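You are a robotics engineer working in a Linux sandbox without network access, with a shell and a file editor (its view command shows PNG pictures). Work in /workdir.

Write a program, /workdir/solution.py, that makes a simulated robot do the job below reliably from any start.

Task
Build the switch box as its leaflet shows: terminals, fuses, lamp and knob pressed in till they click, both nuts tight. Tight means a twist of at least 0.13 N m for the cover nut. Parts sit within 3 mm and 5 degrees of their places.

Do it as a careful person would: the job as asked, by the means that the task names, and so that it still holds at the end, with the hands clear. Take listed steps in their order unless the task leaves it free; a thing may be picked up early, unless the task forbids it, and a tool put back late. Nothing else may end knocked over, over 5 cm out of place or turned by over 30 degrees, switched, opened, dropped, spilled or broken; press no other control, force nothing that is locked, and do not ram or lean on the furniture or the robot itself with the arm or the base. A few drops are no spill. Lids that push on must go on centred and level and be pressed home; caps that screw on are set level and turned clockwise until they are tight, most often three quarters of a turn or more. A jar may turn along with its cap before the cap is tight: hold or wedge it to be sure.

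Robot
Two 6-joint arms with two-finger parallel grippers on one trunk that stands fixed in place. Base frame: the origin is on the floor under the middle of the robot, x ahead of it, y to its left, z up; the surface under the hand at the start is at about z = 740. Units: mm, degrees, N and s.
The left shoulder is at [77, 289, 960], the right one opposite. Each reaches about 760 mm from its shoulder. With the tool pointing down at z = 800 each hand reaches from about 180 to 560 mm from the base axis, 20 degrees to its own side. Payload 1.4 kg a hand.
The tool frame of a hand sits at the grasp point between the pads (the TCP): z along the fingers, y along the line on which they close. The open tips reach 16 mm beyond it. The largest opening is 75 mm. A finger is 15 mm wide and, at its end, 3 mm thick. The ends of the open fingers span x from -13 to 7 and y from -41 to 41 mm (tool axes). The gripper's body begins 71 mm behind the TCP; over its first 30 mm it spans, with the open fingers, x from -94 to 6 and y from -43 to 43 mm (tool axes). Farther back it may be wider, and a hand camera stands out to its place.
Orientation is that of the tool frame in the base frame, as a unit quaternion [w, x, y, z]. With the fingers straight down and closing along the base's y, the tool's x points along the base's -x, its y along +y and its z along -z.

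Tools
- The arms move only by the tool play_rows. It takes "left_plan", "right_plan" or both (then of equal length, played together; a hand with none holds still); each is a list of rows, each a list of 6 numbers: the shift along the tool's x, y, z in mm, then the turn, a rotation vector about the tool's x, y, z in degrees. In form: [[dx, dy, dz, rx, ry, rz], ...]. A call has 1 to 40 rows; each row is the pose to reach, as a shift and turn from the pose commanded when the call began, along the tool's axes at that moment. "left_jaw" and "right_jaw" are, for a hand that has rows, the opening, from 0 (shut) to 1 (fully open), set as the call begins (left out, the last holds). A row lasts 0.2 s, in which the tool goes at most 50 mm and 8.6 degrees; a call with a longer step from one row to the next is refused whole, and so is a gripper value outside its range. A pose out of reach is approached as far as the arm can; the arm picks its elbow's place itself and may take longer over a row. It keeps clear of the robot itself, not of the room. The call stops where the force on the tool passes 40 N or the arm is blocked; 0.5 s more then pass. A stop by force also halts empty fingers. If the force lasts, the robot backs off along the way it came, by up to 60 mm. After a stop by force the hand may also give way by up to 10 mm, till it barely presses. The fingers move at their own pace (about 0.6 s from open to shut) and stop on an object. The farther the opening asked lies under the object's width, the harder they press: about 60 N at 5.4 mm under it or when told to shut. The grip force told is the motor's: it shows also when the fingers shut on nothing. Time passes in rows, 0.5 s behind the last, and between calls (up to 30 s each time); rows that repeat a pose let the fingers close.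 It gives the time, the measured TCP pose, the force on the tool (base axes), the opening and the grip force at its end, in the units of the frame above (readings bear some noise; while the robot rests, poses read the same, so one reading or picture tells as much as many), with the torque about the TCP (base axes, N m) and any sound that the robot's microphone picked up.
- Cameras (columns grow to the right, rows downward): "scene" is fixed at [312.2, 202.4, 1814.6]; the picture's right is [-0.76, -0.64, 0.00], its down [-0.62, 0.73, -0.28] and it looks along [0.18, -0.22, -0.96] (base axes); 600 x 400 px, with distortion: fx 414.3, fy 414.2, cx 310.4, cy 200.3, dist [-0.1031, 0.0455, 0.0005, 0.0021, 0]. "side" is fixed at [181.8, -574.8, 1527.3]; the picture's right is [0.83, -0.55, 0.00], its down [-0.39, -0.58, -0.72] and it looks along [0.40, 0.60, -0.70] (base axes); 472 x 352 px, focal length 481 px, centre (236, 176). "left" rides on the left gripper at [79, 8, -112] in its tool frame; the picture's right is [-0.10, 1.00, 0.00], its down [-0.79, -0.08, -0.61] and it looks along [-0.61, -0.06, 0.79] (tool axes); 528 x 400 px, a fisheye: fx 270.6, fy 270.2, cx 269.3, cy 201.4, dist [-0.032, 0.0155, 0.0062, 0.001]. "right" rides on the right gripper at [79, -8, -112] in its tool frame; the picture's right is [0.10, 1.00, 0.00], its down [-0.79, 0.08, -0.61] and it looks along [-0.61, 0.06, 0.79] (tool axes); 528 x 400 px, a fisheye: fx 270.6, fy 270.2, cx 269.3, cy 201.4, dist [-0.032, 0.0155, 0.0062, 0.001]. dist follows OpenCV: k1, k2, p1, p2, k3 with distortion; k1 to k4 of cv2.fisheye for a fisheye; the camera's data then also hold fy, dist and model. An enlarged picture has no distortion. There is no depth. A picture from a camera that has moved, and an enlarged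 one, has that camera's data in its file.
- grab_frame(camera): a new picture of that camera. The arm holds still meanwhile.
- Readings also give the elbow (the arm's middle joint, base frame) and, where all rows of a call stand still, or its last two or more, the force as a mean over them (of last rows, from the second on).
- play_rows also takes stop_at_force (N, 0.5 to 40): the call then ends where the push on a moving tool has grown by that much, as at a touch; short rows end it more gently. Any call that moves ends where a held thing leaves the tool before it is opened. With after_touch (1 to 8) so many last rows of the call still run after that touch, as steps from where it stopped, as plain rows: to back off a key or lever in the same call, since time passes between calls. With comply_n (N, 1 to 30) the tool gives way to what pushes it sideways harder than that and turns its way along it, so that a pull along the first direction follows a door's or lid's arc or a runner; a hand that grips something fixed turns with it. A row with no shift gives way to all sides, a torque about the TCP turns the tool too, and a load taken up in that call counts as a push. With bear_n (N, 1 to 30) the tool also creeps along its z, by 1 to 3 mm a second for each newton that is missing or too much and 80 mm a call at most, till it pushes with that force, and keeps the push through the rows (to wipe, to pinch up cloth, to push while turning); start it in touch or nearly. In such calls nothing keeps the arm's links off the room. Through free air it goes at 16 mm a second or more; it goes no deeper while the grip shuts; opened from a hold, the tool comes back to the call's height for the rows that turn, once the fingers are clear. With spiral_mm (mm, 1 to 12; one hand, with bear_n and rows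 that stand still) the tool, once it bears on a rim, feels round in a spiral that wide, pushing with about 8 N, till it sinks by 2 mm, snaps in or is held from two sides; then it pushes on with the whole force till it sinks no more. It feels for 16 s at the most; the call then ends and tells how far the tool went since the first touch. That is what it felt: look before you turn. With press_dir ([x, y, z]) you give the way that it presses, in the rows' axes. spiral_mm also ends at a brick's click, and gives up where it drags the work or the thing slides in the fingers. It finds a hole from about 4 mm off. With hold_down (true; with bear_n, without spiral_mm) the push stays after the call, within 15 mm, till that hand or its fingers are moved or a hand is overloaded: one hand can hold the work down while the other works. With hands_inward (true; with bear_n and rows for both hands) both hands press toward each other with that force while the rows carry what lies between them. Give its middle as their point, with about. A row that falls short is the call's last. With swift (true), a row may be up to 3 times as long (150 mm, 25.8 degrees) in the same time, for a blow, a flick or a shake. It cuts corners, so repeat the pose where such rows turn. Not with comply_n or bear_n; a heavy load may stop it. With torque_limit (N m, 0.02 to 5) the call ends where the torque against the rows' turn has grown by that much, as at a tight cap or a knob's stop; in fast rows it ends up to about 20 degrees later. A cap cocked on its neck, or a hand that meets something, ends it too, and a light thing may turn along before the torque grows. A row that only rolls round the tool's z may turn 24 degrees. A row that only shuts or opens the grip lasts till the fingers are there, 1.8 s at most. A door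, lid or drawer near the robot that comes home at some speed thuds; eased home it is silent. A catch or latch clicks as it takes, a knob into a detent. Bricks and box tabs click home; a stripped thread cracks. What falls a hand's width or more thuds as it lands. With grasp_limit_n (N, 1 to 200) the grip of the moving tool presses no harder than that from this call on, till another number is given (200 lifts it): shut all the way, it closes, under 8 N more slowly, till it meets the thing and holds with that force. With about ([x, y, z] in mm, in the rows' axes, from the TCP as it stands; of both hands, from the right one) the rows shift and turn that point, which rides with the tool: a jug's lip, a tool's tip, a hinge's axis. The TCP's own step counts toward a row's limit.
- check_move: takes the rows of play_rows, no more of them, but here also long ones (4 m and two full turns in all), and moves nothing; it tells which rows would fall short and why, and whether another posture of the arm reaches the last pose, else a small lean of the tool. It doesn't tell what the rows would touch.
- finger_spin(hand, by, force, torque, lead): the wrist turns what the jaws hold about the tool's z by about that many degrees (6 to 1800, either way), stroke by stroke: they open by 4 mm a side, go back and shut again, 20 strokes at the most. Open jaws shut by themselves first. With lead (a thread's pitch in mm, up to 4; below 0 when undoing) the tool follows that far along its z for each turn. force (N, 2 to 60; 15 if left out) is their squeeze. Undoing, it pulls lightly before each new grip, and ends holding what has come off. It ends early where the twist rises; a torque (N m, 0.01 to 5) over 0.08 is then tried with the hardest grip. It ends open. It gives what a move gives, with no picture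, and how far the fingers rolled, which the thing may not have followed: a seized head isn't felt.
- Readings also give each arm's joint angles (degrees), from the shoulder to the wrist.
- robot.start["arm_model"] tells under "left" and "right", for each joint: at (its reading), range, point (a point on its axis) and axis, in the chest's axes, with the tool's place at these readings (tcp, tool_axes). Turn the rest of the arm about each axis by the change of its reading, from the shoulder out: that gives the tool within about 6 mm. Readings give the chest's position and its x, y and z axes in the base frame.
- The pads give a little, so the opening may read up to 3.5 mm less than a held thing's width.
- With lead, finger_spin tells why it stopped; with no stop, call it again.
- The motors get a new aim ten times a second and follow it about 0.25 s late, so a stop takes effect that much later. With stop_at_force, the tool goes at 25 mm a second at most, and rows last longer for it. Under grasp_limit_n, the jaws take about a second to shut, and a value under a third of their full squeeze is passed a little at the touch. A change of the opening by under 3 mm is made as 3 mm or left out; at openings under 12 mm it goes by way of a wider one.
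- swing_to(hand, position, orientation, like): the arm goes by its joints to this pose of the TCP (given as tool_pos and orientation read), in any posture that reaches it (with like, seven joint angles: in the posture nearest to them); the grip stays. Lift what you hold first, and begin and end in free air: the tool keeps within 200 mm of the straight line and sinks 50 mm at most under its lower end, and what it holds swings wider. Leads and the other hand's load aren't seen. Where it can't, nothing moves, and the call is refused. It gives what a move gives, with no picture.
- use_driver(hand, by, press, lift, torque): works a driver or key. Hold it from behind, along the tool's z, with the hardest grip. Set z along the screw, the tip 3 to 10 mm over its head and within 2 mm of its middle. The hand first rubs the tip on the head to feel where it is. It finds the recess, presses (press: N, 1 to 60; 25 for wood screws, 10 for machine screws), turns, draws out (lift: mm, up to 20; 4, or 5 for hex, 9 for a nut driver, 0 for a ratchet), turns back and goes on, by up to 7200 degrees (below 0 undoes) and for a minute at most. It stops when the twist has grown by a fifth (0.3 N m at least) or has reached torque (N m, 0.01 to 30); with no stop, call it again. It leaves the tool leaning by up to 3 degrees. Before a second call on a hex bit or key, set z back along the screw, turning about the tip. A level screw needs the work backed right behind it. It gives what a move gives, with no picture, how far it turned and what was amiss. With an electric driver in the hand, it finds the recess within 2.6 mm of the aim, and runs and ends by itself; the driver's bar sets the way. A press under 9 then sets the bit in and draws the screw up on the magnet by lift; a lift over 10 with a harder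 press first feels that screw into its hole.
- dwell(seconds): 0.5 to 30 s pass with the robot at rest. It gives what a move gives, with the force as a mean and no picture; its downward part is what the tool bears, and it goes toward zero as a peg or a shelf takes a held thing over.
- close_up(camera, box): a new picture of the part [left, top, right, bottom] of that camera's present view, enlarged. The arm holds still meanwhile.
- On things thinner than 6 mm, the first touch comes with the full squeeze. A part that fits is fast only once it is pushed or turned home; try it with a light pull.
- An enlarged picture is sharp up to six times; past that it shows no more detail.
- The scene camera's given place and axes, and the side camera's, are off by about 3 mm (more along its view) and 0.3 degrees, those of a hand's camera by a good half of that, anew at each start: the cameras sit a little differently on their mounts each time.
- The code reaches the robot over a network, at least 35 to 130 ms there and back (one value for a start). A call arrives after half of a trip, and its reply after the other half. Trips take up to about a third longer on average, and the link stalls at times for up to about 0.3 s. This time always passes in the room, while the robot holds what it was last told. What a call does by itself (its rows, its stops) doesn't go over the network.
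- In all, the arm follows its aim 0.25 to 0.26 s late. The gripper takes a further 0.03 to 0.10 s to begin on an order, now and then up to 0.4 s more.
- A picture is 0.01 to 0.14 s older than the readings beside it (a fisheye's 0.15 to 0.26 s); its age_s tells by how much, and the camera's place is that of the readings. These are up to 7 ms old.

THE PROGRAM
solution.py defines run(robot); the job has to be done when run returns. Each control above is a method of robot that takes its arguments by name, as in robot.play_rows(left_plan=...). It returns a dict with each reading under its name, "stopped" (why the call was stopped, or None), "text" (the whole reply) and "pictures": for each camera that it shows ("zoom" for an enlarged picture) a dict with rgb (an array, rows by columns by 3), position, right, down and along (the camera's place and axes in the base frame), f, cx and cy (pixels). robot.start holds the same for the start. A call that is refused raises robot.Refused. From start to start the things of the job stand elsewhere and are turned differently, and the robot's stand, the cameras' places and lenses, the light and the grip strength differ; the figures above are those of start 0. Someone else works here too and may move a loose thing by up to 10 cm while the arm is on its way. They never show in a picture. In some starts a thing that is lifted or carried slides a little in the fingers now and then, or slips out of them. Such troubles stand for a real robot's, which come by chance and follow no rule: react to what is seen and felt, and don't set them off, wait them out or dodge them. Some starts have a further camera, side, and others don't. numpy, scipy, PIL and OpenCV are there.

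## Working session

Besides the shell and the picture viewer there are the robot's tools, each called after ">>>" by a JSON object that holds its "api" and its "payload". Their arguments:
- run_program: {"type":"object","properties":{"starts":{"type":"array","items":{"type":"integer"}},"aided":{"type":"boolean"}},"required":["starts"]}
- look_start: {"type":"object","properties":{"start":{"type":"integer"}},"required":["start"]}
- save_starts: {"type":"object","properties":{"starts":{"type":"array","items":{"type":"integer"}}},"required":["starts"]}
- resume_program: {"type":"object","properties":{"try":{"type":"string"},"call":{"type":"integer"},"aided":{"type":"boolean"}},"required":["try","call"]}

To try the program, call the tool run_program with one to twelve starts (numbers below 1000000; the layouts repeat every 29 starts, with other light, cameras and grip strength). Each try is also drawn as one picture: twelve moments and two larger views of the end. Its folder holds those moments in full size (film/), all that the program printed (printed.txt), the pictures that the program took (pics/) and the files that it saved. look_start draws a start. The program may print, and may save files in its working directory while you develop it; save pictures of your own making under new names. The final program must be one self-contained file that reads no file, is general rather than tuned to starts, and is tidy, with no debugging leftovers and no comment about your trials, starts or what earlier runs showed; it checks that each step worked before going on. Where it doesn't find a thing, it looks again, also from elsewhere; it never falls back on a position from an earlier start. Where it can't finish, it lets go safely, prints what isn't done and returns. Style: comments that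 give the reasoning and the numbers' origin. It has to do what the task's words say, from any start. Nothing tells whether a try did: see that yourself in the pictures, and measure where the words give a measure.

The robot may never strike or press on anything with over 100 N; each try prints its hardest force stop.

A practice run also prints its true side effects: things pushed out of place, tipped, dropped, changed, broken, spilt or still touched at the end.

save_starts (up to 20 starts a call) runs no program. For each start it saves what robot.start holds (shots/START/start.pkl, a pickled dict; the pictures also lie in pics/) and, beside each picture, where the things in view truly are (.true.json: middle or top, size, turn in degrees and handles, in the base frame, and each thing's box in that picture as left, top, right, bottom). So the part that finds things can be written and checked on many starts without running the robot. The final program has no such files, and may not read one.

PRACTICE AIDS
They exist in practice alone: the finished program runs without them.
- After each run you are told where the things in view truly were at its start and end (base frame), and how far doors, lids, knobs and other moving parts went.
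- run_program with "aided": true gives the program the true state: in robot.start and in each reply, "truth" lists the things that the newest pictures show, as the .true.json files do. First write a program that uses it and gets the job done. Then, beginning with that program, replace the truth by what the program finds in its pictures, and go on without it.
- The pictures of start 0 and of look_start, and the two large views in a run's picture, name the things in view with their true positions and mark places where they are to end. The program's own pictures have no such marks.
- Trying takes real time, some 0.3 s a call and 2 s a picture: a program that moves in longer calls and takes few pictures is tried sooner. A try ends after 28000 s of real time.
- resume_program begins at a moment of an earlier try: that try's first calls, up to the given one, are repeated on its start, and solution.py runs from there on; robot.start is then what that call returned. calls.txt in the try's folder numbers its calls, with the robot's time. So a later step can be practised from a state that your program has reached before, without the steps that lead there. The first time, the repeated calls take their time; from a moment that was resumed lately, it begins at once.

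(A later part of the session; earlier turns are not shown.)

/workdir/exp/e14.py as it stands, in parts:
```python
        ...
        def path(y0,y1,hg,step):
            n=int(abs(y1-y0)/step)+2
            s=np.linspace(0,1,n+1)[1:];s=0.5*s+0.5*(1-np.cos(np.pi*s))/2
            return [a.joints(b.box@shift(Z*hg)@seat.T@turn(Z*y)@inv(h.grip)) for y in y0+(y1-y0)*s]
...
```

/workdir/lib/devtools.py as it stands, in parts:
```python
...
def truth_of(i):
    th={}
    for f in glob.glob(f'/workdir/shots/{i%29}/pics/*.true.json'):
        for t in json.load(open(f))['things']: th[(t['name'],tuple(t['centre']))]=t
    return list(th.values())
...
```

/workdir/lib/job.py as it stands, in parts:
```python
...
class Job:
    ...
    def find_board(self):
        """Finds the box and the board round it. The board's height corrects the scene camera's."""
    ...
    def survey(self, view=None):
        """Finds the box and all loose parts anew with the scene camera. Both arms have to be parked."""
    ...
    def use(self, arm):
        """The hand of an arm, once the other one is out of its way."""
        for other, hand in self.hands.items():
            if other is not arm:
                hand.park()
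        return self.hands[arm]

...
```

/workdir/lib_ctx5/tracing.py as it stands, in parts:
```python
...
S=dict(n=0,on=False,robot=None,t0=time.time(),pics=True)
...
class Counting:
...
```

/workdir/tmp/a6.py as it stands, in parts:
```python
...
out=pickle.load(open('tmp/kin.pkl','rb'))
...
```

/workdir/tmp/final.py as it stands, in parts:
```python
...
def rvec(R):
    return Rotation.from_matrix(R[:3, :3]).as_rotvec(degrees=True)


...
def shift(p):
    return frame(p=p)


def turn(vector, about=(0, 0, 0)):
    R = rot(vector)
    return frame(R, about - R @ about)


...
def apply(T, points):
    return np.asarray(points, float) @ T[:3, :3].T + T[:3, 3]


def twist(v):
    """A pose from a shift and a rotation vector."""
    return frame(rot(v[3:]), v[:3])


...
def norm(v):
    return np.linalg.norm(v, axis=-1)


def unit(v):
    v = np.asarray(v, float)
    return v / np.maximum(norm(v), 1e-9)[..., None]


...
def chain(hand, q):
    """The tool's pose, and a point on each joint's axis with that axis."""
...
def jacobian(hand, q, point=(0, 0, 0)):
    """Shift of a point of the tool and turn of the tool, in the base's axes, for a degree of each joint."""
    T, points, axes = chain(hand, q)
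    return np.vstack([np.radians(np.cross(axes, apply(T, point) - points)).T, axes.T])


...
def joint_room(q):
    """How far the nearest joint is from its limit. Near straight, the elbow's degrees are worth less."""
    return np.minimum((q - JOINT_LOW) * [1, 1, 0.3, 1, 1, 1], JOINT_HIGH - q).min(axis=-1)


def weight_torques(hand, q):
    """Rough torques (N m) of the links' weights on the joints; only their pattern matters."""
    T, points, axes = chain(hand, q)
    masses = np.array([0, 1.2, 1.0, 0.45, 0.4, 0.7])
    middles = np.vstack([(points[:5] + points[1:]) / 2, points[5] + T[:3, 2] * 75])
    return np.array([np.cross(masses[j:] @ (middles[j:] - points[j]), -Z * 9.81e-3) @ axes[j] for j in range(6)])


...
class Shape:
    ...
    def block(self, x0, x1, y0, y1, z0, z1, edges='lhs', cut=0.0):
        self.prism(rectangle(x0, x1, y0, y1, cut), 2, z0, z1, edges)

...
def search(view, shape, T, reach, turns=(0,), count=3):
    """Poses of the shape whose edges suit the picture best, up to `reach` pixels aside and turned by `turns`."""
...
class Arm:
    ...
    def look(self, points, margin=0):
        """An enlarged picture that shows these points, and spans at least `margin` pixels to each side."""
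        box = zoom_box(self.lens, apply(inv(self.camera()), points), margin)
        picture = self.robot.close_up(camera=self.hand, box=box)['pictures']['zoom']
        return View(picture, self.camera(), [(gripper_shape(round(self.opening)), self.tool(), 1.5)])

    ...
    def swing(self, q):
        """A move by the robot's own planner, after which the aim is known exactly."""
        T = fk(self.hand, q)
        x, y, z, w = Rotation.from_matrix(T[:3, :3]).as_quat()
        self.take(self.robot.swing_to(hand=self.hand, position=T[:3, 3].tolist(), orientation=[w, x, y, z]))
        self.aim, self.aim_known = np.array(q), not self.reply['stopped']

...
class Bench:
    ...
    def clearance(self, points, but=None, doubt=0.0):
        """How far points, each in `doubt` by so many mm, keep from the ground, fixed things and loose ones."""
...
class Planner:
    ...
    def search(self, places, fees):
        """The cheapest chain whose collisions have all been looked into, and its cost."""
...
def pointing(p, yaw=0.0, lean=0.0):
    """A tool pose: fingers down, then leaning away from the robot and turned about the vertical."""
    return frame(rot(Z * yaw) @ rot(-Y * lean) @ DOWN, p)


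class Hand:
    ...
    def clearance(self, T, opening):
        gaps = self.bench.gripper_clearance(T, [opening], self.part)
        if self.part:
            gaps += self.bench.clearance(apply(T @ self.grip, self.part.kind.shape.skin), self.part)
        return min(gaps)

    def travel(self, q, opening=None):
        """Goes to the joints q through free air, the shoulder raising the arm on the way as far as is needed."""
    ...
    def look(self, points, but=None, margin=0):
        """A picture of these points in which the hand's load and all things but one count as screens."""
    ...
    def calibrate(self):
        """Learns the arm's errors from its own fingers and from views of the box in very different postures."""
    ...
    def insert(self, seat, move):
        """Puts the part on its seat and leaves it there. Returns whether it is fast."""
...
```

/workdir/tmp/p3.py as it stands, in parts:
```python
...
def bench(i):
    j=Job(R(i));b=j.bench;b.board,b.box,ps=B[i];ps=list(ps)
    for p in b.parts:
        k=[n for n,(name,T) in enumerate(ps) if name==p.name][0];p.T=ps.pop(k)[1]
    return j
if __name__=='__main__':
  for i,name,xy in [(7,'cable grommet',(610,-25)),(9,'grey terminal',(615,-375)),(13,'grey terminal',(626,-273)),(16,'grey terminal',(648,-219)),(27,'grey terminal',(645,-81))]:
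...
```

View /workdir/tmp/m.png

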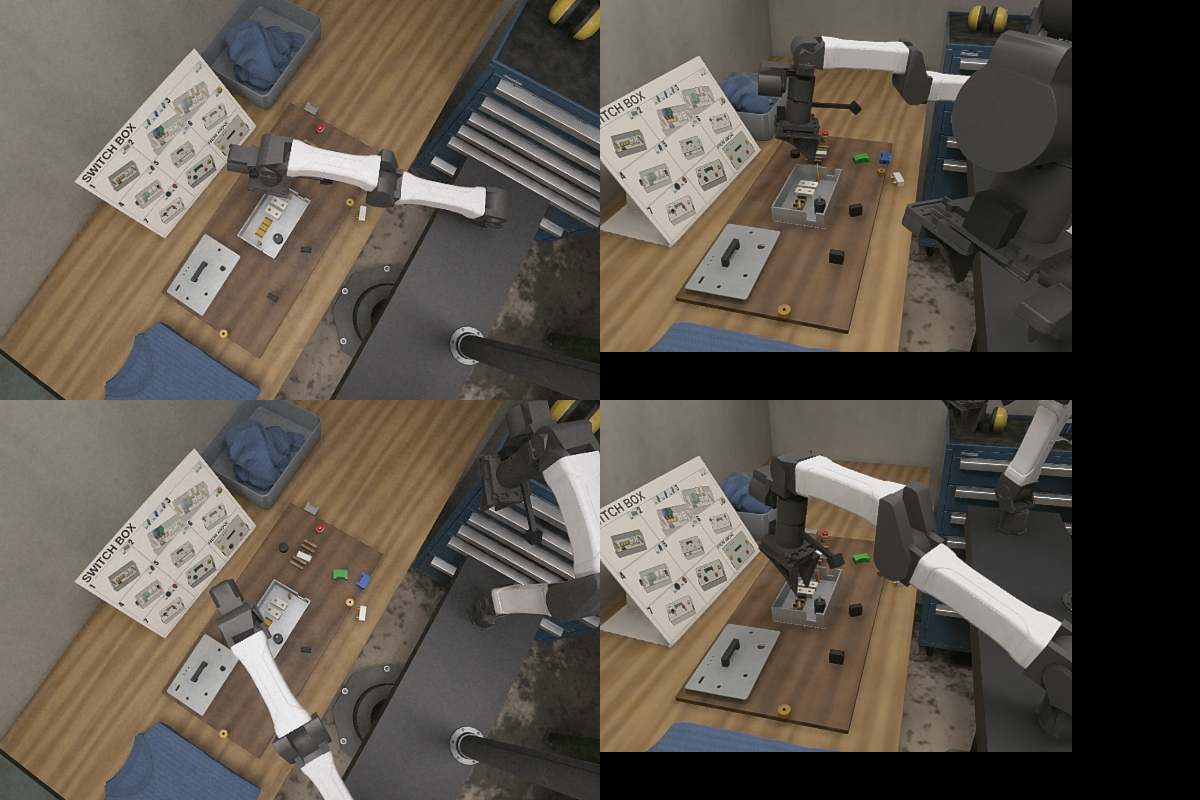

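```bash
cd /workdir; cat tmp/a6.py | head -60; cat > solution.py <<'E'
import sys;sys.path.insert(0,'/workdir/lib')
from job import *
from tracing import *
import pickle
def run(robot):
    r=Counting(robot);j=Job(r);S['pics']=False
    for arm,hand in j.hands.items(): arm.swing(hand.parked)
    j.survey(j.find_board());rng=np.random.default_rng(1);out=[]
    for arm,hand in list(j.hands.items())[::-1]:
        j.use(arm);hand.calibrate();spot=apply(j.bench.box,30*Z);qs=[]
        while len(qs)<400:
            T=pointing((0,0,0),rng.uniform(-130,130),rng.uniform(-15,55))@turn(X*rng.uniform(-25,25))
            T=shift(spot-apply(T@arm.mount,unit((rng.uniform(-.35,.35),rng.uniform(-.6,0),1))*rng.uniform(190,380)))@T
            q=ik(arm.hand,T)
            if joint_room(q)>3.5 and T[2,3]>BOARD_TOP+100 and T[0,3]<560 and T[0,3]>220 and hand.clearance(T,75)>20: qs.append(q)
        qs=np.array(qs);apart=np.ones(len(qs))*1e3
        for k in range(40):
            q=qs[apart.argmax()];apart=np.minimum(apart,norm((qs-q)*[2,2,1,1,1.5,.5]))
            try: hand.travel(q,75)
            except Blocked as b: print('blocked',b);continue
            v=hand.look(apply(j.bench.box,BOX.corners),margin=0)
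            best=max((Fit([v],BOX,s,(10,10,10,2,2,2),(10,6,4,2.5,1.5,1.2,1.2)) for s in [j.bench.box]+search(v,BOX,j.bench.box,50,count=2)),key=lambda f:f.found)
            cam=j.bench.box@inv(best.T)@v.T
            out.append(dict(hand=arm.hand,q=arm.q,slack=arm.slack.copy(),cam=cam,pred=v.T,found=best.found,count=best.count,spread=best.spread,box=j.bench.box,mount=arm.mount,x=arm.x.copy(),lead=arm.aim-arm.q))
    pickle.dump((out,r.truth),open('kin.pkl','wb'))
E
```

```text
from fitlib import *
from dev import CAM
out=pickle.load(open('tmp/kin.pkl','rb'))
def grav(h,q):
    T,P,A=chain(h,q)
    ms=[(1,1.2,(P[1]+P[2])/2),(2,1.0,(P[2]+P[3])/2),(3,.45,(P[3]+P[4])/2),(4,.4,P[4]),(5,.7,P[4]+T[:3,2]*75)]
    return np.array([sum(m*9.81e-3*np.cross(c-P[j],[0,0,-1])@A[j] for k,m,c in ms if k>=j) for j in range(6)])
def feats(r,use):
    h=r['h'];J=jac(h,r['q']);J[:3]=np.radians(J[:3]);R=r['M'][:3,:3];g=grav(h,r['q']);F=[];s=[]
    F.append(J);s+=[2]*6
    if 'g' in use: F.append((J*g)[:,1:5]);s+=[.3,.3,1,1]
    if 'm' in use:
        F.append(np.vstack([R,0*R]));s+=[2]*3
        c=-R@CAM[h];F.append(np.vstack([np.radians(np.cross(R.T,c)).T,R]));s+=[.2]*3
    if 'b' in use: F.append(np.vstack([np.eye(3),np.zeros((3,3))]));s+=[2]*3
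    if 'B' in use: c=r['M'][:3,3]-[60,300*SIDE[h],960];F.append(np.vstack([np.radians(np.cross(np.eye(3),c)).T,np.eye(3)])[:,:2]);s+=[.3]*2
    if 'p' in use: F.append((J*np.clip((r['qc']-r['q'])/np.array([.2,1,1,.5,.6,.5]),-1,1)));s+=[.3]*6
    if 's' in use: F.append(J*(r['q']-[0,40,70,40,0,0])/57.3);s+=[.5]*6
    return np.hstack(F),np.array(s)
for use in['m','gm','gmb','gmp','gmbp','gmbBp','gmps']:
  for run,res in out.items():
    for h in SIDE:
        rs=[r for r in res if r['h']==h and r['f']>.6]
        w=np.array([1/.4]*3+[1/.15]*3)
        A=np.array([feats(r,use)[0] for r in rs]);s=feats(rs[0],use)[1]
        e=np.array([np.r_[r['true'][:3,3]-r['M'][:3,3],rvec(r['true'][:3,:3]@r['M'][:3,:3].T)] for r in rs])
        Aw=(A*w[:,None]).reshape(-1,len(s));x=np.linalg.solve(Aw.T@Aw+np.diag(s**-2.),Aw.T@(e*w).ravel())
        print(use,run[4:],h,len(rs),(e-A@x).std(0),x if use in('gmp',) else '')
```

>>> {"api": "run_program", "payload": {"starts": [38,0], "aided": true}}

```text
start 38: the program ran to its end; ended at 534 s after 210 calls; force stops 0; side effects: none; picture: runs/029_start38/film.png
truly, at the start (base frame, mm): cable grommet middle [415.0, 149.0, 765.0], turned -90.0 degrees; cable grommet middle [406.0, -5.0, 765.0], turned -62.0 degrees; cover panel middle [606.0, 195.0, 776.0], turned -90.0 degrees; grey terminal middle [615.0, -375.0, 747.0], turned 91.0 degrees; blue terminal middle [370.0, -255.0, 759.0], turned -180.0 degrees; green terminal middle [434.0, -237.0, 759.0], turned -60.0 degrees; fuse carrier middle [330.0, -172.0, 749.0], turned 23.0 degrees; cover nut middle [474.0, 294.0, 759.0], turned -53.0 degrees; fuse carrier middle [551.0, -233.0, 761.0], turned -80.0 degrees; cover nut middle [371.0, -180.0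, 759.0], turned 99.0 degrees; pilot lamp middle [556.0, -325.0, 768.0], turned 90.0 degrees; fluted knob middle [617.0, -223.0, 760.0], turned 87.0 degrees; switch box middle [521.0, -30.0, 781.0], turned -90.0 degrees; assembly board middle [521.0, -30.0, 752.0], turned -90.0 degrees
truly, at the end (base frame, mm): cable grommet middle [415.0, 149.0, 765.0], turned -90.0 degrees; cable grommet middle [406.0, -5.0, 765.0], turned -62.0 degrees; cover panel middle [606.0, 195.0, 776.0], turned -90.0 degrees; grey terminal middle [615.0, -375.0, 747.0], turned 91.0 degrees; blue terminal middle [370.0, -255.0, 759.0], turned -180.0 degrees; green terminal middle [434.0, -237.0, 759.0], turned -60.0 degrees; fuse carrier middle [330.0, -172.0, 749.0], turned 23.0 degrees; cover nut middle [474.0, 294.0, 759.0], turned -53.0 degrees; fuse carrier middle [551.0, -233.0, 761.0], turned -80.0 degrees; cover nut middle [371.0, -180.0, 759.0], turned 99.0 degrees; pilot lamp middle [556.0, -325.0, 768.0], turned 90.0 degrees; fluted knob middle [617.0, -223.0, 760.0], turned 87.0 degrees; switch box middle [521.0, -30.0, 781.0], turned -90.0 degrees; assembly board middle [521.0, -30.0, 752.0], turned -90.0 degrees; ear defenders middle [100.0, -900.0, 1001.0], turned 170.0 degrees; safety goggles middle [-100.0, -800.0, 997.0], turned -170.0 degrees

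start 0: the program ran to its end; ended at 556 s after 211 calls; force stops 0; side effects: none; picture: runs/029_start0/film.png
truly, at the start (base frame, mm): cable grommet middle [409.0, 169.0, 765.0], turned -68.0 degrees; cable grommet middle [422.0, -48.0, 765.0], turned 11.0 degrees; cover panel middle [606.0, 295.0, 776.0], turned -90.0 degrees; grey terminal middle [641.0, -250.0, 759.0], turned -117.0 degrees; blue terminal middle [438.0, -164.0, 759.0], turned 101.0 degrees; green terminal middle [379.0, -141.0, 759.0], turned 58.0 degrees; fuse carrier middle [516.0, -104.0, 761.0], turned 165.0 degrees; cover nut middle [464.0, 378.0, 759.0], turned -103.0 degrees; fuse carrier middle [520.0, -161.0, 761.0], turned -3.0 degrees; cover nut middle [327.0, -132.0, 747.0], turned 103.0 degrees; pilot lamp middle [556.0, -225.0, 768.0], turned 90.0 degrees; fluted knob middle [614.0, -142.0, 760.0], turned 142.0 degrees; switch box middle [521.0, 70.0, 781.0], turned -90.0 degrees; assembly board middle [521.0, 70.0, 752.0], turned -90.0 degrees
truly, at the end (base frame, mm): cable grommet middle [409.0, 169.0, 765.0], turned -68.0 degrees; cable grommet middle [422.0, -48.0, 765.0], turned 11.0 degrees; cover panel middle [606.0, 295.0, 776.0], turned -90.0 degrees; grey terminal middle [641.0, -250.0, 759.0], turned -117.0 degrees; blue terminal middle [438.0, -164.0, 759.0], turned 101.0 degrees; green terminal middle [379.0, -141.0, 759.0], turned 58.0 degrees; fuse carrier middle [516.0, -104.0, 761.0], turned 165.0 degrees; cover nut middle [464.0, 378.0, 759.0], turned -103.0 degrees; fuse carrier middle [520.0, -161.0, 761.0], turned -3.0 degrees; cover nut middle [327.0, -132.0, 747.0], turned 103.0 degrees; pilot lamp middle [556.0,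 -225.0, 768.0], turned 90.0 degrees; fluted knob middle [614.0, -142.0, 760.0], turned 142.0 degrees; switch box middle [521.0, 70.0, 781.0], turned -90.0 degrees; assembly board middle [521.0, 70.0, 752.0], turned -90.0 degrees; ear defenders middle [100.0, -800.0, 1001.0], turned 170.0 degrees; safety goggles middle [-100.0, -700.0, 997.0], turned -170.0 degrees
truly, parts that move: top tool cabinet drawer slides from 0 (shut) to 375 (open) mm: 0 at the start, 0 to 0 on the way, 0 at the end
```

```bash
cd /workdir; cat > tmp/k1.py <<'E'
import sys;sys.path.insert(0,'/workdir/lib')
from devtools import *
np.set_printoptions(precision=2,suppress=True,linewidth=250)
def skew_cols(c): return np.vstack([np.radians(np.cross(np.eye(3),c)).T,np.eye(3)])
def feats(r,use):
    h,q=r['hand'],r['q'];T=fk(h,q);C=T@r['mount'];J=jacobian(h,q,r['mount'][:3,3]);R=T[:3,:3];g=weight_torques(h,q);F=[];s=[];nm=[]
    def add(n,f,sd): F.append(f);s.extend(sd);nm.append((n,len(sd)))
    if 'o' in use: add('o',J,[3]*6)
    if 'g' in use: add('g',(J*g)[:,1:5],[.3,.3,1,1])
    if 'p' in use: add('p',J*r['slack'],[.3]*6)
    add('m',np.hstack([np.vstack([C[:3,:3],0*R]),np.vstack([0*R,C[:3,:3]])]),[1.8,1.8,2.2,.2,.2,.2])
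    if 'b' in use: add('b',np.hstack([np.eye(6,3),skew_cols(C[:3,3]-BASE[h])]),[4,4,3,.35,.35,.3])
    if 'B' in use: add('B',np.hstack([np.eye(6,3),skew_cols(C[:3,3]-BASE[h])]),[.5,.5,.5,.05,.05,.1])
    if 'W' in use: add('W',np.hstack([np.eye(6,3),skew_cols(C[:3,3]-BASE[h])]),[15,15,15,3,3,3])
    if 't' in use: add('t',np.hstack([np.vstack([R,0*R]),skew_cols(C[:3,3]-T[:3,3])@R]),[10,10,10,3,3,3])
    if 'r' in use: add('r',skew_cols(C[:3,3]-T[:3,3]),[3,3,3])
    if 's' in use: add('s',J*(q-[0,40,70,40,0,0])/57.3,[1]*6)
    if 'l' in use:
        _,P,A=chain(h,q);add('l',np.vstack([np.array([unit(P[1]-P[0]),unit(P[2]-P[1]),unit(P[3]-P[2]),unit(P[4]-P[3])]).T,np.zeros((3,4))]),[4]*4)
    if 'a' in use:
        _,P,A=chain(h,q);add('a',np.hstack([skew_cols(C[:3,3]-P[k])@np.c_[unit(np.cross(A[k],P[k+1]-P[k]+1e-3*X)),unit(P[k+1]-P[k]+1e-3*X)] for k in (1,2,3)]),[1]*6)
    return np.hstack(F),np.array(s),nm
def load():
    D=[]
    for f in sorted(glob.glob('/workdir/runs/029_*/kin.pkl')):
        out,truth=pickle.load(open(f,'rb'));th=truth if isinstance(truth,list) else truth['things']
        b=[t for t in truth_of(int(f.split('start')[1].split('/')[0])) if t['name']=='switch box'][0]['centre'];B=shift([b[0],b[1],752])
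        for h in SIDE:
            rs=[r for r in out if r['hand']==h and r['found']>.62]
            for r in rs:
                r['true']=B@inv(r['box'])@r['cam'];C=fk(h,r['q'])@r['mount']
                r['e']=np.r_[(r['true']-C)[:3,3],rvec(r['true']@inv(C))]
                # error of the box as seen, in the room's axes at the box
                r['M']=np.block([[np.eye(3),skew_cols(B[:3,3]+20*Z-C[:3,3])[:3]],[np.zeros((3,3)),np.eye(3)]])
            D.append((f.split('/')[-2],h,rs))
    return D
if __name__=='__main__':
  for name,h,rs in load():
    pe=np.array([r['M']@np.r_[(r['cam']-r['pred'])[:3,3],rvec(r['cam']@inv(r['pred']))] for r in rs])
    print(name,h,len(rs),'calibrated rms',np.sqrt((pe**2).mean(0)))
    for use in sys.argv[1:]:
        w=np.array([1/.5]*3+[1/.15]*3)
        A=np.array([r['M']@feats(r,use)[0] for r in rs]);_,s,nm=feats(rs[0],use);e=np.array([r['M']@r['e'] for r in rs])
        Aw=(A*w[:,None]).reshape(-1,len(s));x=np.linalg.solve(Aw.T@Aw+np.diag(s**-2.),Aw.T@(e*w).ravel())
        k=0;o=''
        for n,c in nm: o+=f' {n}{x[k:k+c].round(1)}';k+=c
        print('  ',use,(e-A@x).std(0),o.replace('  ',' '))
E
python3 tmp/k1.py ogpb ogpB ogpW ogpBt ogpBr ogpBl ogpBs gpBt ogpWtrlsa
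```

```text
029_start0 left 40 calibrated rms [0.84 1.02 0.62 0.18 0.17 0.15]
   ogpb [0.34 0.37 0.23 0.08 0.09 0.06]  o[-1.1 0.3 -0.1 1.1 3.7 -1.7] g[0.1 0. 0.4 0.6] p[-0.2 -0.1 -0. -0. -0.1 -0. ] m[-1. -0.6 1.9 -0.1 0.  0.1] b[ 4.7 -4.4 -3.2 -0.1 -1.3 -0. ]
   ogpB [0.53 0.67 0.35 0.15 0.13 0.12]  o[-1.2 0.2 -0.4 1.  3.7 -1.8] g[ 0.  0.  0.3 -0.5] p[-0.2 -0.1 -0. -0. -0.1 -0.1] m[-1.4 -1.5 2.3 -0.1 0.1 0.1] B[ 3.3 -3. -0.4 0.2 -0.4 -0. ]
   ogpW [0.34 0.36 0.23 0.07 0.09 0.06]  o[-0.6 0.4 -0.1 1.1 3.7 -1.7] g[0.1 0. 0.4 0.7] p[-0.2 -0.1 -0. -0. -0.1 -0. ] m[-1. -0.5 1.9 -0.1 0.  0.1] W[ 4.7 -4.4 -3.4 -0.1 -1.4 -0.6]
   ogpBt [0.53 0.67 0.35 0.15 0.13 0.12]  o[-1.2 0.2 -0.4 1.  3.7 -0.9] g[ 0.  0.  0.4 -0.5] p[-0.2 -0.1 -0. -0. -0.1 -0.1] m[-0. -0.  0.1 0. -0.  0. ] B[ 3.3 -2.9 -0.3 0.2 -0.4 -0. ] t[-0.3 -0.6 2.5 -0.1 -0.1 0.9]
   ogpBr [0.62 0.57 0.43 0.11 0.13 0.09]  o[-1.1 0.3 -0.6 1.3 3.6 -1.7] g[ 0.  0.  0.4 -0.2] p[-0.2 -0.1 -0. -0. -0.1 -0.1] m[-1.3 -1.  2.4 -0.1 0.  0.1] B[ 3.8 -2.9 0.1 0.1 -0.3 -0. ] r[ 0.1 -0.5 -0. ]
   ogpBl [0.53 0.69 0.38 0.15 0.12 0.12]  o[-1.2 -0.3 -0.1 1.  3.7 -1.8] g[ 0.  0.  0.4 -0.6] p[-0.2 -0.1 -0.1 -0. -0.1 -0.1] m[-1.4 -1.5 2.3 -0.1 0.1 0.1] B[ 2.9 -2.8 -0.1 0.2 -0.4 -0. ] l[0.7 0.1 0.5 0.8]
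   ogpBs [0.5  0.58 0.32 0.16 0.14 0.14]  o[-1.3 -0.1 -0.6 1.  3.7 -1.8] g[ 0.1 0.  0.4 -1.4] p[-0.2 -0.1 -0. -0. -0.1 -0. ] m[-1.4 -1.2 1.9 -0.1 0.1 0.1] B[ 2.6 -2.6 -0.4 0.2 -0.4 -0. ] s[-0.3 -0.4 0.  0.1 -0.5 -0.1]
   gpBt [4.14 3.77 8.49 0.62 0.97 0.89]  g[ 0.1 0.1 0.5 -1.9] p[-0.2 -0.2 0.3 0.4 -0.1 -0. ] m[-0. -0. 0. 0. -0. 0.] B[ 4.9 0.8 2.4 2.5 -1.4 -0.4] t[-0.1 -1.2 1. -0.8 -0.  1.5]
   ogpWtrlsa [0.31 0.35 0.22 0.07 0.09 0.06]  o[-0.6 -0. -0.  1.1 3.5 -0.9] g[0.1 0. 0.4 0.2] p[-0.2 -0.1 -0. -0. -0. -0.1] m[-0. -0.  0.1 -0. -0.  0. ] W[ 4.7 -4.8 -3.2 -0.1 -1.5 -0.6] t[-0.8 -0.4 1.6 -0. -0.1 0.9] r[ 0.  0.1 -0.1] s[-0. -0.4 0.1 0. -0.2 0. ] l[-0.4 -0.3 -0.2 0.2] a[-0. -0. -0. -0. -0.3 -0.1]
029_start0 right 40 calibrated rms [0.8  0.83 1.39 0.19 0.14 0.17]
   ogpb [0.42 0.44 0.36 0.07 0.09 0.11]  o[-0.9 0.6 0.  1.1 3.2 0.3] g[0. 0.1 0.3 0.9] p[-0.2 -0.1 -0.  0. -0.1 -0.1] m[-1. -0.5 4.9 0. -0.1 -0. ] b[ 5. -3. -1. -0.1 -1.1 -0. ]
   ogpB [0.46 0.7  0.5  0.12 0.13 0.14]  o[-1.2 0.1 -0.2 1.  3.  0.6] g[0. 0.1 0.3 0.3] p[-0.2 -0.1 -0.  0. -0.1 -0.1] m[-1.1 -0.7 4.9 -0. -0.1 -0. ] B[ 3.2 -1.2 0.1 -0.2 -0.4 -0. ]
   ogpW [0.42 0.43 0.36 0.08 0.09 0.1 ]  o[-0.4 0.7 0.  1.1 3.2 0.2] g[0. 0.1 0.3 1. ] p[-0.2 -0.1 -0.  0. -0.1 -0.1] m[-1. -0.5 5.  0. -0.1 -0. ] W[ 5. -3.2 -1. -0. -1.2 -0.4]
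   ogpBt [0.46 0.7  0.5  0.12 0.14 0.14]  o[-1.2 0.1 -0.2 1.  3.  0.3] g[0. 0.1 0.3 0.4] p[-0.2 -0.1 -0.  0. -0.1 -0.1] m[-0. -0.  0.2 0. -0. -0. ] B[ 3.2 -1.2 0.1 -0.2 -0.4 -0. ] t[-2.4 -1.1 4.2 0.1 -0. -0.2]
   ogpBr [0.46 0.61 0.53 0.09 0.12 0.13]  o[-1.3 0.3 -0.3 1.2 3.4 0.2] g[0. 0.1 0.3 0.5] p[-0.2 -0.1 -0.  0. -0.1 -0.1] m[-1.4 -0.3 4.8 0. -0.1 -0. ] B[ 3.1 -0.7 0.5 -0.1 -0.2 -0. ] r[-0.4 -0.6 0.3]
   ogpBl [0.45 0.7  0.5  0.12 0.13 0.14]  o[-1.2 0.3 -0.3 1.1 3.  0.6] g[0. 0.1 0.3 0.4] p[-0.2 -0.1 -0.  0. -0.1 -0.1] m[-1.1 -0.8 4.9 -0. -0.1 -0. ] B[ 3.1 -1.2 -0.1 -0.2 -0.4 -0. ] l[-0.2 0.3 -0.1 -0.2]
   ogpBs [0.44 0.66 0.51 0.12 0.14 0.15]  o[-1.1 0.3 -0.3 0.9 3.  0.6] g[0. 0.1 0.5 0.1] p[-0.2 -0.1 -0.  0. -0.1 -0.1] m[-1.1 -0.4 4.6 0. -0.1 -0. ] B[ 2.9 -1.4 0.2 -0.2 -0.4 -0. ] s[-0.2 -0.  0.1 0.2 -0.1 -0. ]
   gpBt [2.54 2.99 7.17 0.54 0.46 0.59]  g[0. 0.3 0.4 0.8] p[-0.1 -0.1 -0.1 0. -0.2 -0.3] m[-0.1 -0.  0.3 0.  0. -0. ] B[ 2.6 -0.2 3.7 1.4 0.9 -0.3] t[-2.8 -2.7 5.7 -0.3 -0. -0.9]
   ogpWtrlsa [0.38 0.38 0.33 0.07 0.08 0.1 ]  o[-0.4 1. -0.1 0.9 3.1 0.1] g[0. 0.1 0.4 0.5] p[-0.2 -0.1 -0.  0. -0.1 -0.1] m[-0. -0.  0.2 0. -0. -0. ] W[ 6.4 -2.4 -0.9 0. -1.2 -0.4] t[-2.5 -1.  4.  0.1 0. -0.1] r[-0.1 -0. -0. ] s[ 0.1 0.1 0.1 0.2 -0.2 -0. ] l[-0.8 -0.6 -0.7 -0.5] a[ 0.1 -0.1 0. -0.1 -0.1 0. ]
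029_start38 left 40 calibrated rms [0.76 0.96 0.52 0.15 0.22 0.17]
   ogpb [0.28 0.3  0.26 0.06 0.14 0.05]  o[ 0.4 0.4 0.1 0.5 -1.4 -1.1] g[0. 0.1 0.3 0.8] p[-0.2 -0.1 -0. -0. -0.1 -0. ] m[-1.9 0.3 0.1 -0.4 -0.2 -0.1] b[ 3.9 0.5 -0.6 0.2 -1.2 0. ]
   ogpB [0.36 0.56 0.43 0.1  0.15 0.11]  o[ 0.6 0.  0.1 0.5 -1.3 -1.4] g[0. 0. 0.3 0.1] p[-0.2 -0.1 -0. -0. -0.1 -0.1] m[-2.  0.1 0.1 -0.4 -0.2 -0.1] B[ 2.5 -0.2 0.2 0.3 -0.4 0. ]
   ogpW [0.27 0.29 0.26 0.06 0.14 0.05]  o[ 0.2 0.6 0.1 0.5 -1.4 -1.1] g[0. 0.1 0.3 0.9] p[-0.2 -0.1 -0. -0. -0.1 -0. ] m[-1.8 0.3 0.2 -0.4 -0.2 -0.1] W[ 3.8 0.6 -0.6 0.1 -1.3 0.2]
   ogpBt [0.36 0.57 0.43 0.1  0.15 0.11]  o[ 0.6 0.  0.1 0.5 -1.3 -0.6] g[0. 0. 0.3 0.2] p[-0.2 -0.1 -0. -0. -0.1 -0.1] m[-0.1 0.  0. -0. -0.  0. ] B[ 2.5 -0.2 0.3 0.3 -0.4 0. ] t[-0.7 -1.9 -0.5 0.3 -0.4 0.8]
   ogpBr [0.41 0.52 0.57 0.08 0.16 0.09]  o[ 0.7 0.1 0.  0.6 -1.6 -1.1] g[0. 0. 0.3 0.2] p[-0.2 -0.1 -0. -0. -0.1 -0.1] m[-1.7 0.2 0.2 -0.4 -0.2 -0.1] B[ 2.6 -0.4 0.6 0.2 -0.3 0. ] r[ 0.3 -0.5 -0.2]
   ogpBl [0.36 0.58 0.43 0.1  0.16 0.11]  o[ 0.6 -0.3 0.4 0.5 -1.3 -1.4] g[0. 0. 0.3 0.1] p[-0.2 -0.1 -0. -0. -0.1 -0.1] m[-2. -0.1 0.3 -0.4 -0.2 -0.1] B[ 2.2 0.  0.3 0.3 -0.4 0. ] l[ 0.7 -0.  0.3 0.2]
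   ogpBs [0.36 0.5  0.45 0.11 0.16 0.11]  o[ 0.5 -0.1 0.1 0.5 -1.3 -1.4] g[ 0.1 0.  0.4 -0.9] p[-0.2 -0.1 -0. -0. -0.1 -0. ] m[-2.  0.2 0.1 -0.4 -0.2 -0.1] B[ 2.2 0.1 0.3 0.3 -0.4 0. ] s[-0.1 -0.2 0.  0.1 -0.5 -0. ]
   gpBt [0.99 1.62 3.29 0.31 0.22 0.34]  g[0. 0.1 0.3 0.5] p[-0.2 -0.1 0. -0. -0. -0. ] m[-0. 0. 0. -0. -0. 0.] B[ 2.2 0.2 3. -0.4 0.1 0.2] t[-0.4 -0.9 0.4 0.3 -0.4 1.5]
   ogpWtrlsa [0.25 0.25 0.25 0.06 0.13 0.06]  o[ 0.1 0.2 0.3 0.4 -1.6 -0.6] g[0.1 0. 0.4 0.2] p[-0.2 -0.1 -0. -0. -0.1 -0. ] m[-0.1 0.  0. -0. -0.  0. ] W[ 4.1 0.5 -0.6 0.1 -1.4 0.1] t[-0.9 -1.9 -0.5 0.3 -0.4 0.7] r[-0.1 0.2 0.1] s[ 0. -0.1 0.2 0.1 -0.3 0. ] l[ 0.9 -0.9 -0.9 -0.1] a[-0.  0. -0.  0. -0.2 -0. ]
029_start38 right 40 calibrated rms [1.48 1.33 1.58 0.32 0.24 0.26]
   ogpb [0.73 0.49 0.64 0.09 0.12 0.06]  o[-0.  0.2 -0.1 4. -0.6 -1.8] g[0. 0.1 0.3 0.9] p[-0.2 -0.1 -0.1 -0.1 -0.1 -0.1] m[-1.3 -2.9 -3.4 -0.4 -0.2 -0.1] b[16.6 -0.5 -1.4 -0.1 -0.5 -0. ]
   ogpB [0.88 0.93 0.74 0.19 0.17 0.1 ]  o[-0.4 1.3 -1.2 4. -0.6 -1.4] g[-0.  0.1 0.4 0.4] p[-0.2 -0.1 -0. -0.1 -0.1 -0.1] m[-1.8 -4.1 -1.9 -0.3 -0.1 -0. ] B[10.3 0.2 1.2 -0.1 -0.2 -0. ]
   ogpW [0.73 0.49 0.64 0.09 0.12 0.06]  o[-0.  0.1 -0.  4. -0.6 -1.8] g[0. 0.1 0.3 0.9] p[-0.2 -0.1 -0.1 -0.1 -0.1 -0.1] m[-1.3 -2.8 -3.4 -0.4 -0.2 -0.1] W[16.7 -0.5 -1.6 -0.1 -0.6 -0. ]
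   ogpBt [0.87 0.93 0.74 0.19 0.17 0.1 ]  o[-0.4 1.2 -1.2 4. -0.6 -0.7] g[-0.  0.1 0.4 0.5] p[-0.2 -0.1 -0. -0.1 -0.1 -0.1] m[-0. -0.1 -0.1 0. -0.  0. ] B[10.3 0.3 1.3 -0.1 -0.2 -0. ] t[ 3.5 -1.8 0.7 0.1 -0.3 0.8]
   ogpBr [0.88 1.02 0.75 0.16 0.17 0.1 ]  o[-0.6 1.2 -1.2 3.9 -0.4 -1.7] g[-0.  0.1 0.4 0.3] p[-0.2 -0.1 -0. -0.1 -0.1 -0.1] m[-1.9 -4.3 -2. -0.3 -0.2 -0.1] B[ 9.7 0.9 1. -0. -0.2 -0. ] r[-0.3 0.  0.4]
   ogpBl [0.81 1.13 0.75 0.14 0.18 0.09]  o[-0.4 0.2 0.  4. -0.6 -1.4] g[0. 0. 0.3 0.9] p[-0.2 -0.1 -0. -0.1 -0.1 -0.1] m[-1.7 -6.4 0. -0.4 -0.1 -0. ] B[ 8.2 -1. -0. -0.1 -0.3 -0. ] l[ 8. -0.8 -1. -4.3]
   ogpBs [0.83 0.79 0.74 0.2  0.2  0.17]  o[-0.2 1.2 -1.1 3.8 -0.6 -1.4] g[ 0.  0.  0.7 -0.1] p[-0.2 -0.1 -0. -0.1 -0.1 -0.1] m[-1.8 -3.4 -2.7 -0.3 -0.1 0. ] B[ 9.4 -0.2 1.2 -0.1 -0.2 -0. ] s[-0.5 -0.5 -0.1 0.2 -0.3 -0.1]
   gpBt [2.84 2.15 3.14 0.34 0.47 0.17]  g[0. 0.6 0.7 0.7] p[-0.2 -0.2 -0.2 0.1 -0.1 -0.1] m[-0. -0.1 -0.  0. -0.  0. ] B[13.2 -0.5 13.6 -0.6 -0.2 -0.4] t[ 2.9 -0.4 1.5 0.3 -0.1 1.6]
   ogpWtrlsa [0.6  0.43 0.59 0.08 0.12 0.06]  o[-0.  0.3 0.1 3.8 0.1 -0.9] g[ 0. -0.  0.7 0.7] p[-0.2 -0.1 -0. -0.1 -0.1 -0.1] m[-0. -0. -0.2 -0. -0.  0. ] W[18.9 1.2 -0.4 -0.1 -0.4 -0. ] t[ 3.2 -1.4 -2.2 0.2 -0.4 1. ] r[-0.1 -0.1 0. ] s[ 0.2 0.4 0.5 0.6 -0.1 0. ] l[ 2.4 -3.4 -3.6 -1. ] a[ 0. -0. -0.  0.1 0.7 0. ]
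```

```bash
cd /workdir; cat > tmp/k2.py <<'E'
from k1 import *
from scipy.optimize import least_squares
SD=np.r_[[3]*6,[.01,.3,.3,1,1,.01],[.3]*6,[15,15,15,1,1,.3],[1.8,1.8,2.2,.3,.3,.3]]
def tool(h,q,sl,x,model):
    d=x[:6]+x[6:12]*weight_torques(h,q)+x[12:18]*sl
    S=shift(x[18:21])@turn(x[21:24],BASE[h])
    if model=='A': return S@fk(h,q+d)
    if model=='A0': return shift(x[18:21])@fk(h,q+d)
    if model=='B': return turn(x[21:24],BASE[h])@fk(h,ik(h,shift(x[18:21])@fk(h,q))+d)
    if model=='B0': return fk(h,ik(h,shift(x[18:21])@fk(h,q))+d)
    if model[0]=='C':
        J=jacobian(h,q);W=np.array([1,1,1,3,3,3.]);J=J*W[:,None];lam=float(model[1:])
        return turn(x[21:24],BASE[h])@fk(h,q+d+J.T@np.linalg.solve(J@J.T+lam**2*np.eye(6),np.r_[x[18:21],0,0,0]))
def res(x,h,rs,model):
    o=[]
    for r in rs:
        C=tool(h,r['q'],r['slack'],x,model)@r['mount']@twist(x[24:])
        o.append(r['M']@np.r_[(r['true']-C)[:3,3],rvec(r['true']@inv(C))])
    return np.array(o)
w=np.array([1/.4]*3+[1/.1]*3)
for name,h,rs in load():
    st=pickle.load(open(f"/workdir/shots/{name.split('start')[1]}/start.pkl",'rb'))
    class R: start=st
    q0=Arm(R,h).q
    print(name,h,'q0',q0.round(),'elbow range',min(r['q'][2] for r in rs).round(),max(r['q'][2] for r in rs).round())
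    for model in sys.argv[1:]:
        x=least_squares(lambda x:np.r_[(res(x,h,rs,model)*w).ravel(),x/SD],np.zeros(30),x_scale=SD).x
        e=res(x,h,rs,model);T0=tool(h,q0,0*q0,x,model);F=fk(h,q0)
        print('  ',model,e.std(0),'o',x[:6].round(1),'g',x[7:11].round(2),'b',x[18:24].round(1),'m',x[24:].round(1),'home',(T0-F)[:3,3].round(1),rvec(T0@inv(F)).round(1))
E
cd tmp; python3 k2.py A A0 B B0 C0.01 C0.3 C0.6 | sed 's/  */ /g'
```

```text
029_start0 left q0 [-32. 17. 87. 76. -0. 31.] elbow range 39.0 154.0
 A [0.33 0.36 0.25 0.07 0.09 0.06] o [-1.1 0.5 -0.2 1.1 3.6 -1.7] g [0.05 0.05 0.42 0.83] b [ 4.6 -4.6 -3.2 -0.1 -1.5 -0. ] m [-0.9 -1. 1.9 -0.1 -0. 0.1] home [ 2.4 3.4 -1.6] [ 4.1 -1.6 -2.8]
 A0 [0.5 0.76 0.69 0.19 0.16 0.17] o [-1. -0.7 0.2 1.1 3.9 -2. ] g [ 0.05 -0. 0.25 -0.69] b [ 5. -5.6 -2.7 -0. -0. -0. ] m [-1.3 -0.8 0.9 -0.2 0. 0.1] home [ 3.4 4.2 -1.8] [ 3.8 -1.3 -3. ]
 B [0.32 0.36 0.23 0.07 0.09 0.05] o [-1.1 0.6 -0.2 1.1 3.6 -1.7] g [0.05 0.05 0.41 0.81] b [ 4.6 -4.5 -3.2 -0.2 -1.5 -0. ] m [-0.9 -0.9 1.9 -0.1 -0. 0.1] home [ 2.4 3.4 -1.5] [ 4.1 -1.6 -2.8]
 B0 [0.47 0.75 0.69 0.19 0.16 0.17] o [-1. -0.7 0.2 1.1 3.9 -2. ] g [ 0.05 -0. 0.25 -0.73] b [ 5.1 -5.6 -2.7 -0. -0. 0. ] m [-1.3 -0.8 0.9 -0.2 0. 0.1] home [ 3.4 4.2 -1.8] [ 3.8 -1.3 -3. ]
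 C0.01 [0.33 0.35 0.24 0.07 0.09 0.05] o [-1.1 0.6 -0.2 1.1 3.7 -1.7] g [0.05 0.05 0.4 0.82] b [ 4.8 -4.5 -3. -0.2 -1.5 -0. ] m [-0.9 -0.9 1.8 -0.1 -0. 0.1] home [ 2.5 3.4 -1.6] [ 4.1 -1.6 -2.8]
 C0.3 [0.31 0.35 0.25 0.07 0.09 0.06] o [-1.1 0.4 -0.1 1.2 3.7 -1.7] g [0.06 0.05 0.39 0.78] b [ 5.2 -4.8 -3.6 -0.2 -1.4 -0. ] m [-1. -0.6 1.6 -0.1 -0. 0.1] home [ 2.5 3.5 -1.8] [ 4.1 -1.6 -2.8]
 C0.6 [0.32 0.36 0.3 0.08 0.12 0.07] o [-1.1 0.3 -0.2 1.4 3.7 -1.7] g [0.06 0.05 0.35 0.72] b [ 5.5 -5.1 -4.4 -0.1 -1.4 -0. ] m [-1. -0.3 1.4 -0.1 0. 0.1] home [ 2.4 3.6 -2. ] [ 4.1 -1.6 -2.8]
029_start0 right q0 [ 30. 14. 86. 80. 0. -29.] elbow range 29.0 140.0
 A [0.43 0.47 0.36 0.07 0.09 0.1 ] o [-0.8 0.8 -0. 1. 3.1 0.3] g [0.04 0.06 0.32 1.03] b [ 5.2 -3.4 -0.6 0. -1.2 -0. ] m [-1. -0.7 5. 0. -0.1 -0. ] home [-1.6 -1.7 0.8] [ 1.6 2.3 -0.6]
 A0 [0.55 0.79 0.98 0.14 0.15 0.18] o [-1. -0.3 -0. 1.1 2.7 0.7] g [0.03 0.1 0.22 0.3 ] b [ 5.2 -1.9 -0.1 -0. -0. -0. ] m [-0.5 -0.8 4.8 -0. -0.1 -0.1] home [-1.2 -3. 0.2] [ 1.6 2.6 -0.3]
 B [0.43 0.46 0.36 0.07 0.09 0.1 ] o [-0.8 0.8 0. 1.1 3.1 0.3] g [0.03 0.05 0.29 0.98] b [ 5.3 -3.4 -0.7 -0. -1.2 -0. ] m [-0.9 -0.6 5. 0. -0.1 -0. ] home [-1.6 -1.8 0.7] [ 1.6 2.4 -0.6]
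 B0 [0.56 0.8 0.98 0.14 0.15 0.18] o [-1. -0.2 -0. 1.1 2.7 0.7] g [0.03 0.1 0.2 0.27] b [ 5.1 -2. -0.1 0. 0. 0. ] m [-0.4 -0.7 4.8 -0. -0.1 -0.1] home [-1.2 -3.1 0.2] [ 1.6 2.6 -0.3]
 C0.01 [0.4 0.46 0.37 0.07 0.09 0.1 ] o [-0.8 0.7 0.1 1.1 3.1 0.3] g [0.04 0.05 0.28 0.99] b [ 5.6 -3.1 -0.9 -0. -1.2 -0. ] m [-1. -0.5 4.9 0. -0.1 -0. ] home [-1.6 -1.7 0.6] [ 1.6 2.4 -0.6]
 C0.3 [0.43 0.47 0.36 0.08 0.1 0.11] o [-0.8 0.7 0.1 1.2 3.1 0.3] g [0.04 0.04 0.27 0.91] b [ 5.9 -3.3 -1.1 -0.1 -1.2 -0. ] m [-1. -0.3 4.7 0.1 -0.1 -0. ] home [-1.6 -1.8 0.5] [ 1.5 2.3 -0.6]
 C0.6 [0.45 0.5 0.37 0.11 0.11 0.13] o [-0.8 0.8 -0. 1.2 3. 0.3] g [0.04 0.04 0.28 0.89] b [ 5.5 -3.3 -1.1 -0. -1.2 -0. ] m [-1.2 -0.2 4.8 0.1 -0.1 0. ] home [-1.7 -1.7 0.5] [ 1.5 2.3 -0.5]
029_start38 left q0 [-46. 21. 81. 78. 0. 46.] elbow range 36.0 151.0
 A [0.27 0.31 0.26 0.06 0.13 0.05] o [ 0.4 0.6 0. 0.5 -1.4 -1.1] g [0.04 0.07 0.29 0.9 ] b [ 3.7 0.6 -0.6 0.1 -1.3 0. ] m [-1.7 0.3 0.2 -0.4 -0.2 -0. ] home [ 0. 2.6 -2.1] [ 0.5 1. -0.6]
 A0 [0.48 0.77 1.01 0.13 0.19 0.18] o [ 0.6 -0.7 0.7 0.6 -1. -1.5] g [ 0.06 -0.04 0.29 0.17] b [ 3.8 -0.9 -0.6 0. -0. 0. ] m [-2.2 0.1 -0.3 -0.5 -0.2 0. ] home [ 1.4 3.8 -0.8] [ 0. 1.3 -0.9]
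 B [0.27 0.31 0.26 0.06 0.13 0.05] o [ 0.4 0.6 0. 0.5 -1.4 -1.1] g [0.04 0.07 0.29 0.88] b [ 3.7 0.5 -0.7 0.1 -1.3 0. ] m [-1.7 0.3 0.2 -0.4 -0.2 -0. ] home [ 0. 2.6 -2.1] [ 0.5 1. -0.6]
 B0 [0.48 0.77 1.01 0.13 0.19 0.19] o [ 0.6 -0.6 0.7 0.6 -1. -1.5] g [ 0.06 -0.05 0.29 0.15] b [ 3.7 -0.9 -0.6 0. 0. -0. ] m [-2.2 0. -0.2 -0.5 -0.2 0. ] home [ 1.3 3.8 -0.7] [ 0. 1.3 -0.9]
 C0.01 [0.26 0.31 0.26 0.06 0.13 0.05] o [ 0.4 0.6 0. 0.5 -1.4 -1.1] g [0.04 0.07 0.29 0.88] b [ 3.8 0.5 -0.6 0.1 -1.3 0. ] m [-1.7 0.4 0.1 -0.4 -0.2 -0. ] home [ 0.1 2.6 -2.2] [ 0.5 1. -0.6]
 C0.3 [0.27 0.3 0.26 0.06 0.13 0.06] o [ 0.4 0.5 0.1 0.6 -1.4 -1. ] g [0.04 0.06 0.26 0.81] b [ 4.2 0.5 -1. 0.2 -1.2 0. ] m [-1.7 0.6 -0.1 -0.4 -0.2 -0. ] home [ 0.1 2.8 -2.3] [ 0.5 1. -0.6]
 C0.6 [0.28 0.31 0.28 0.07 0.13 0.06] o [ 0.4 0.4 0. 0.7 -1.4 -1. ] g [0.04 0.06 0.24 0.75] b [ 4.5 0.5 -1.4 0.2 -1.2 0. ] m [-1.7 0.8 -0.2 -0.4 -0.3 -0.1] home [ 0.1 2.9 -2.4] [ 0.5 1. -0.6]
029_start38 right q0 [ 3. 9. 95. 75. 1. -2.] elbow range 41.0 144.0
 A [0.73 0.53 0.6 0.09 0.13 0.06] o [-0. 0.1 -0.2 4.1 -0.5 -1.7] g [0.03 0.1 0.34 0.91] b [16.9 -0.6 -2.4 -0.1 -0.5 0. ] m [-1.3 -3. -3.5 -0.4 -0.2 -0. ] home [-1.4 -1.6 1.4] [-0.9 4.1 -1.7]
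 A0 [0.72 0.59 0.74 0.11 0.14 0.1 ] o [-0.1 -0.4 -0.3 4.1 -0.7 -1.6] g [0.04 0.13 0.25 0.55] b [17.1 0. -2.3 0. -0. -0. ] m [-1. -3. -3.9 -0.4 -0.3 -0.1] home [-1.4 -1.9 0.7] [-0.9 4.3 -1.6]
 B [0.76 0.54 0.6 0.09 0.12 0.07] o [ 0. 0.4 -0.3 4.1 -0.6 -1.7] g [0.03 0.09 0.4 0.91] b [16.4 -0.9 -2.4 0. -0.7 0. ] m [-1.3 -3.2 -3.2 -0.4 -0.2 -0. ] home [-1.3 -2.1 1.6] [-0.8 4.1 -1.7]
 B0 [0.69 0.6 0.74 0.11 0.14 0.12] o [-0. -0.6 -0.1 4.1 -0.8 -1.6] g [0.04 0.12 0.28 0.41] b [18. -0.2 -2.3 0. 0. 0. ] m [-0.9 -3.2 -4. -0.4 -0.3 -0.1] home [-1.1 -2.1 1. ] [-1. 4.3 -1.6]
 C0.01 [0.57 0.42 0.51 0.08 0.12 0.06] o [ 0. 0.1 0.1 3.9 -0.5 -1.7] g [0.03 0.1 0.36 0.94] b [18.3 -0. -2.3 -0.1 -0.7 0. ] m [-1.3 -2.4 -4.1 -0.4 -0.2 -0. ] home [-0.8 -0.9 0.4] [-0.9 4.1 -1.7]
 C0.3 [0.59 0.5 0.57 0.1 0.14 0.09] o [ 0.1 -0.3 0. 4.2 -0.6 -1.8] g [0.05 0.1 0.29 0.72] b [19.3 0. -3.2 -0.2 -0.5 0. ] m [-1.3 -1.8 -4.6 -0.4 -0.2 -0. ] home [-0.8 -0.7 0.2] [-1. 4.2 -1.7]
 C0.6 [0.76 0.63 0.76 0.18 0.22 0.17] o [ 0.1 -0.2 -0.5 4.7 -0.6 -1.7] g [0.06 0.11 0.24 0.47] b [19.2 0.3 -4.7 -0.1 -0.4 0. ] m [-1.6 -0.9 -5. -0.3 -0.1 0. ] home [-1.3 -0.8 -0. ] [-1. 4.1 -1.6]
```

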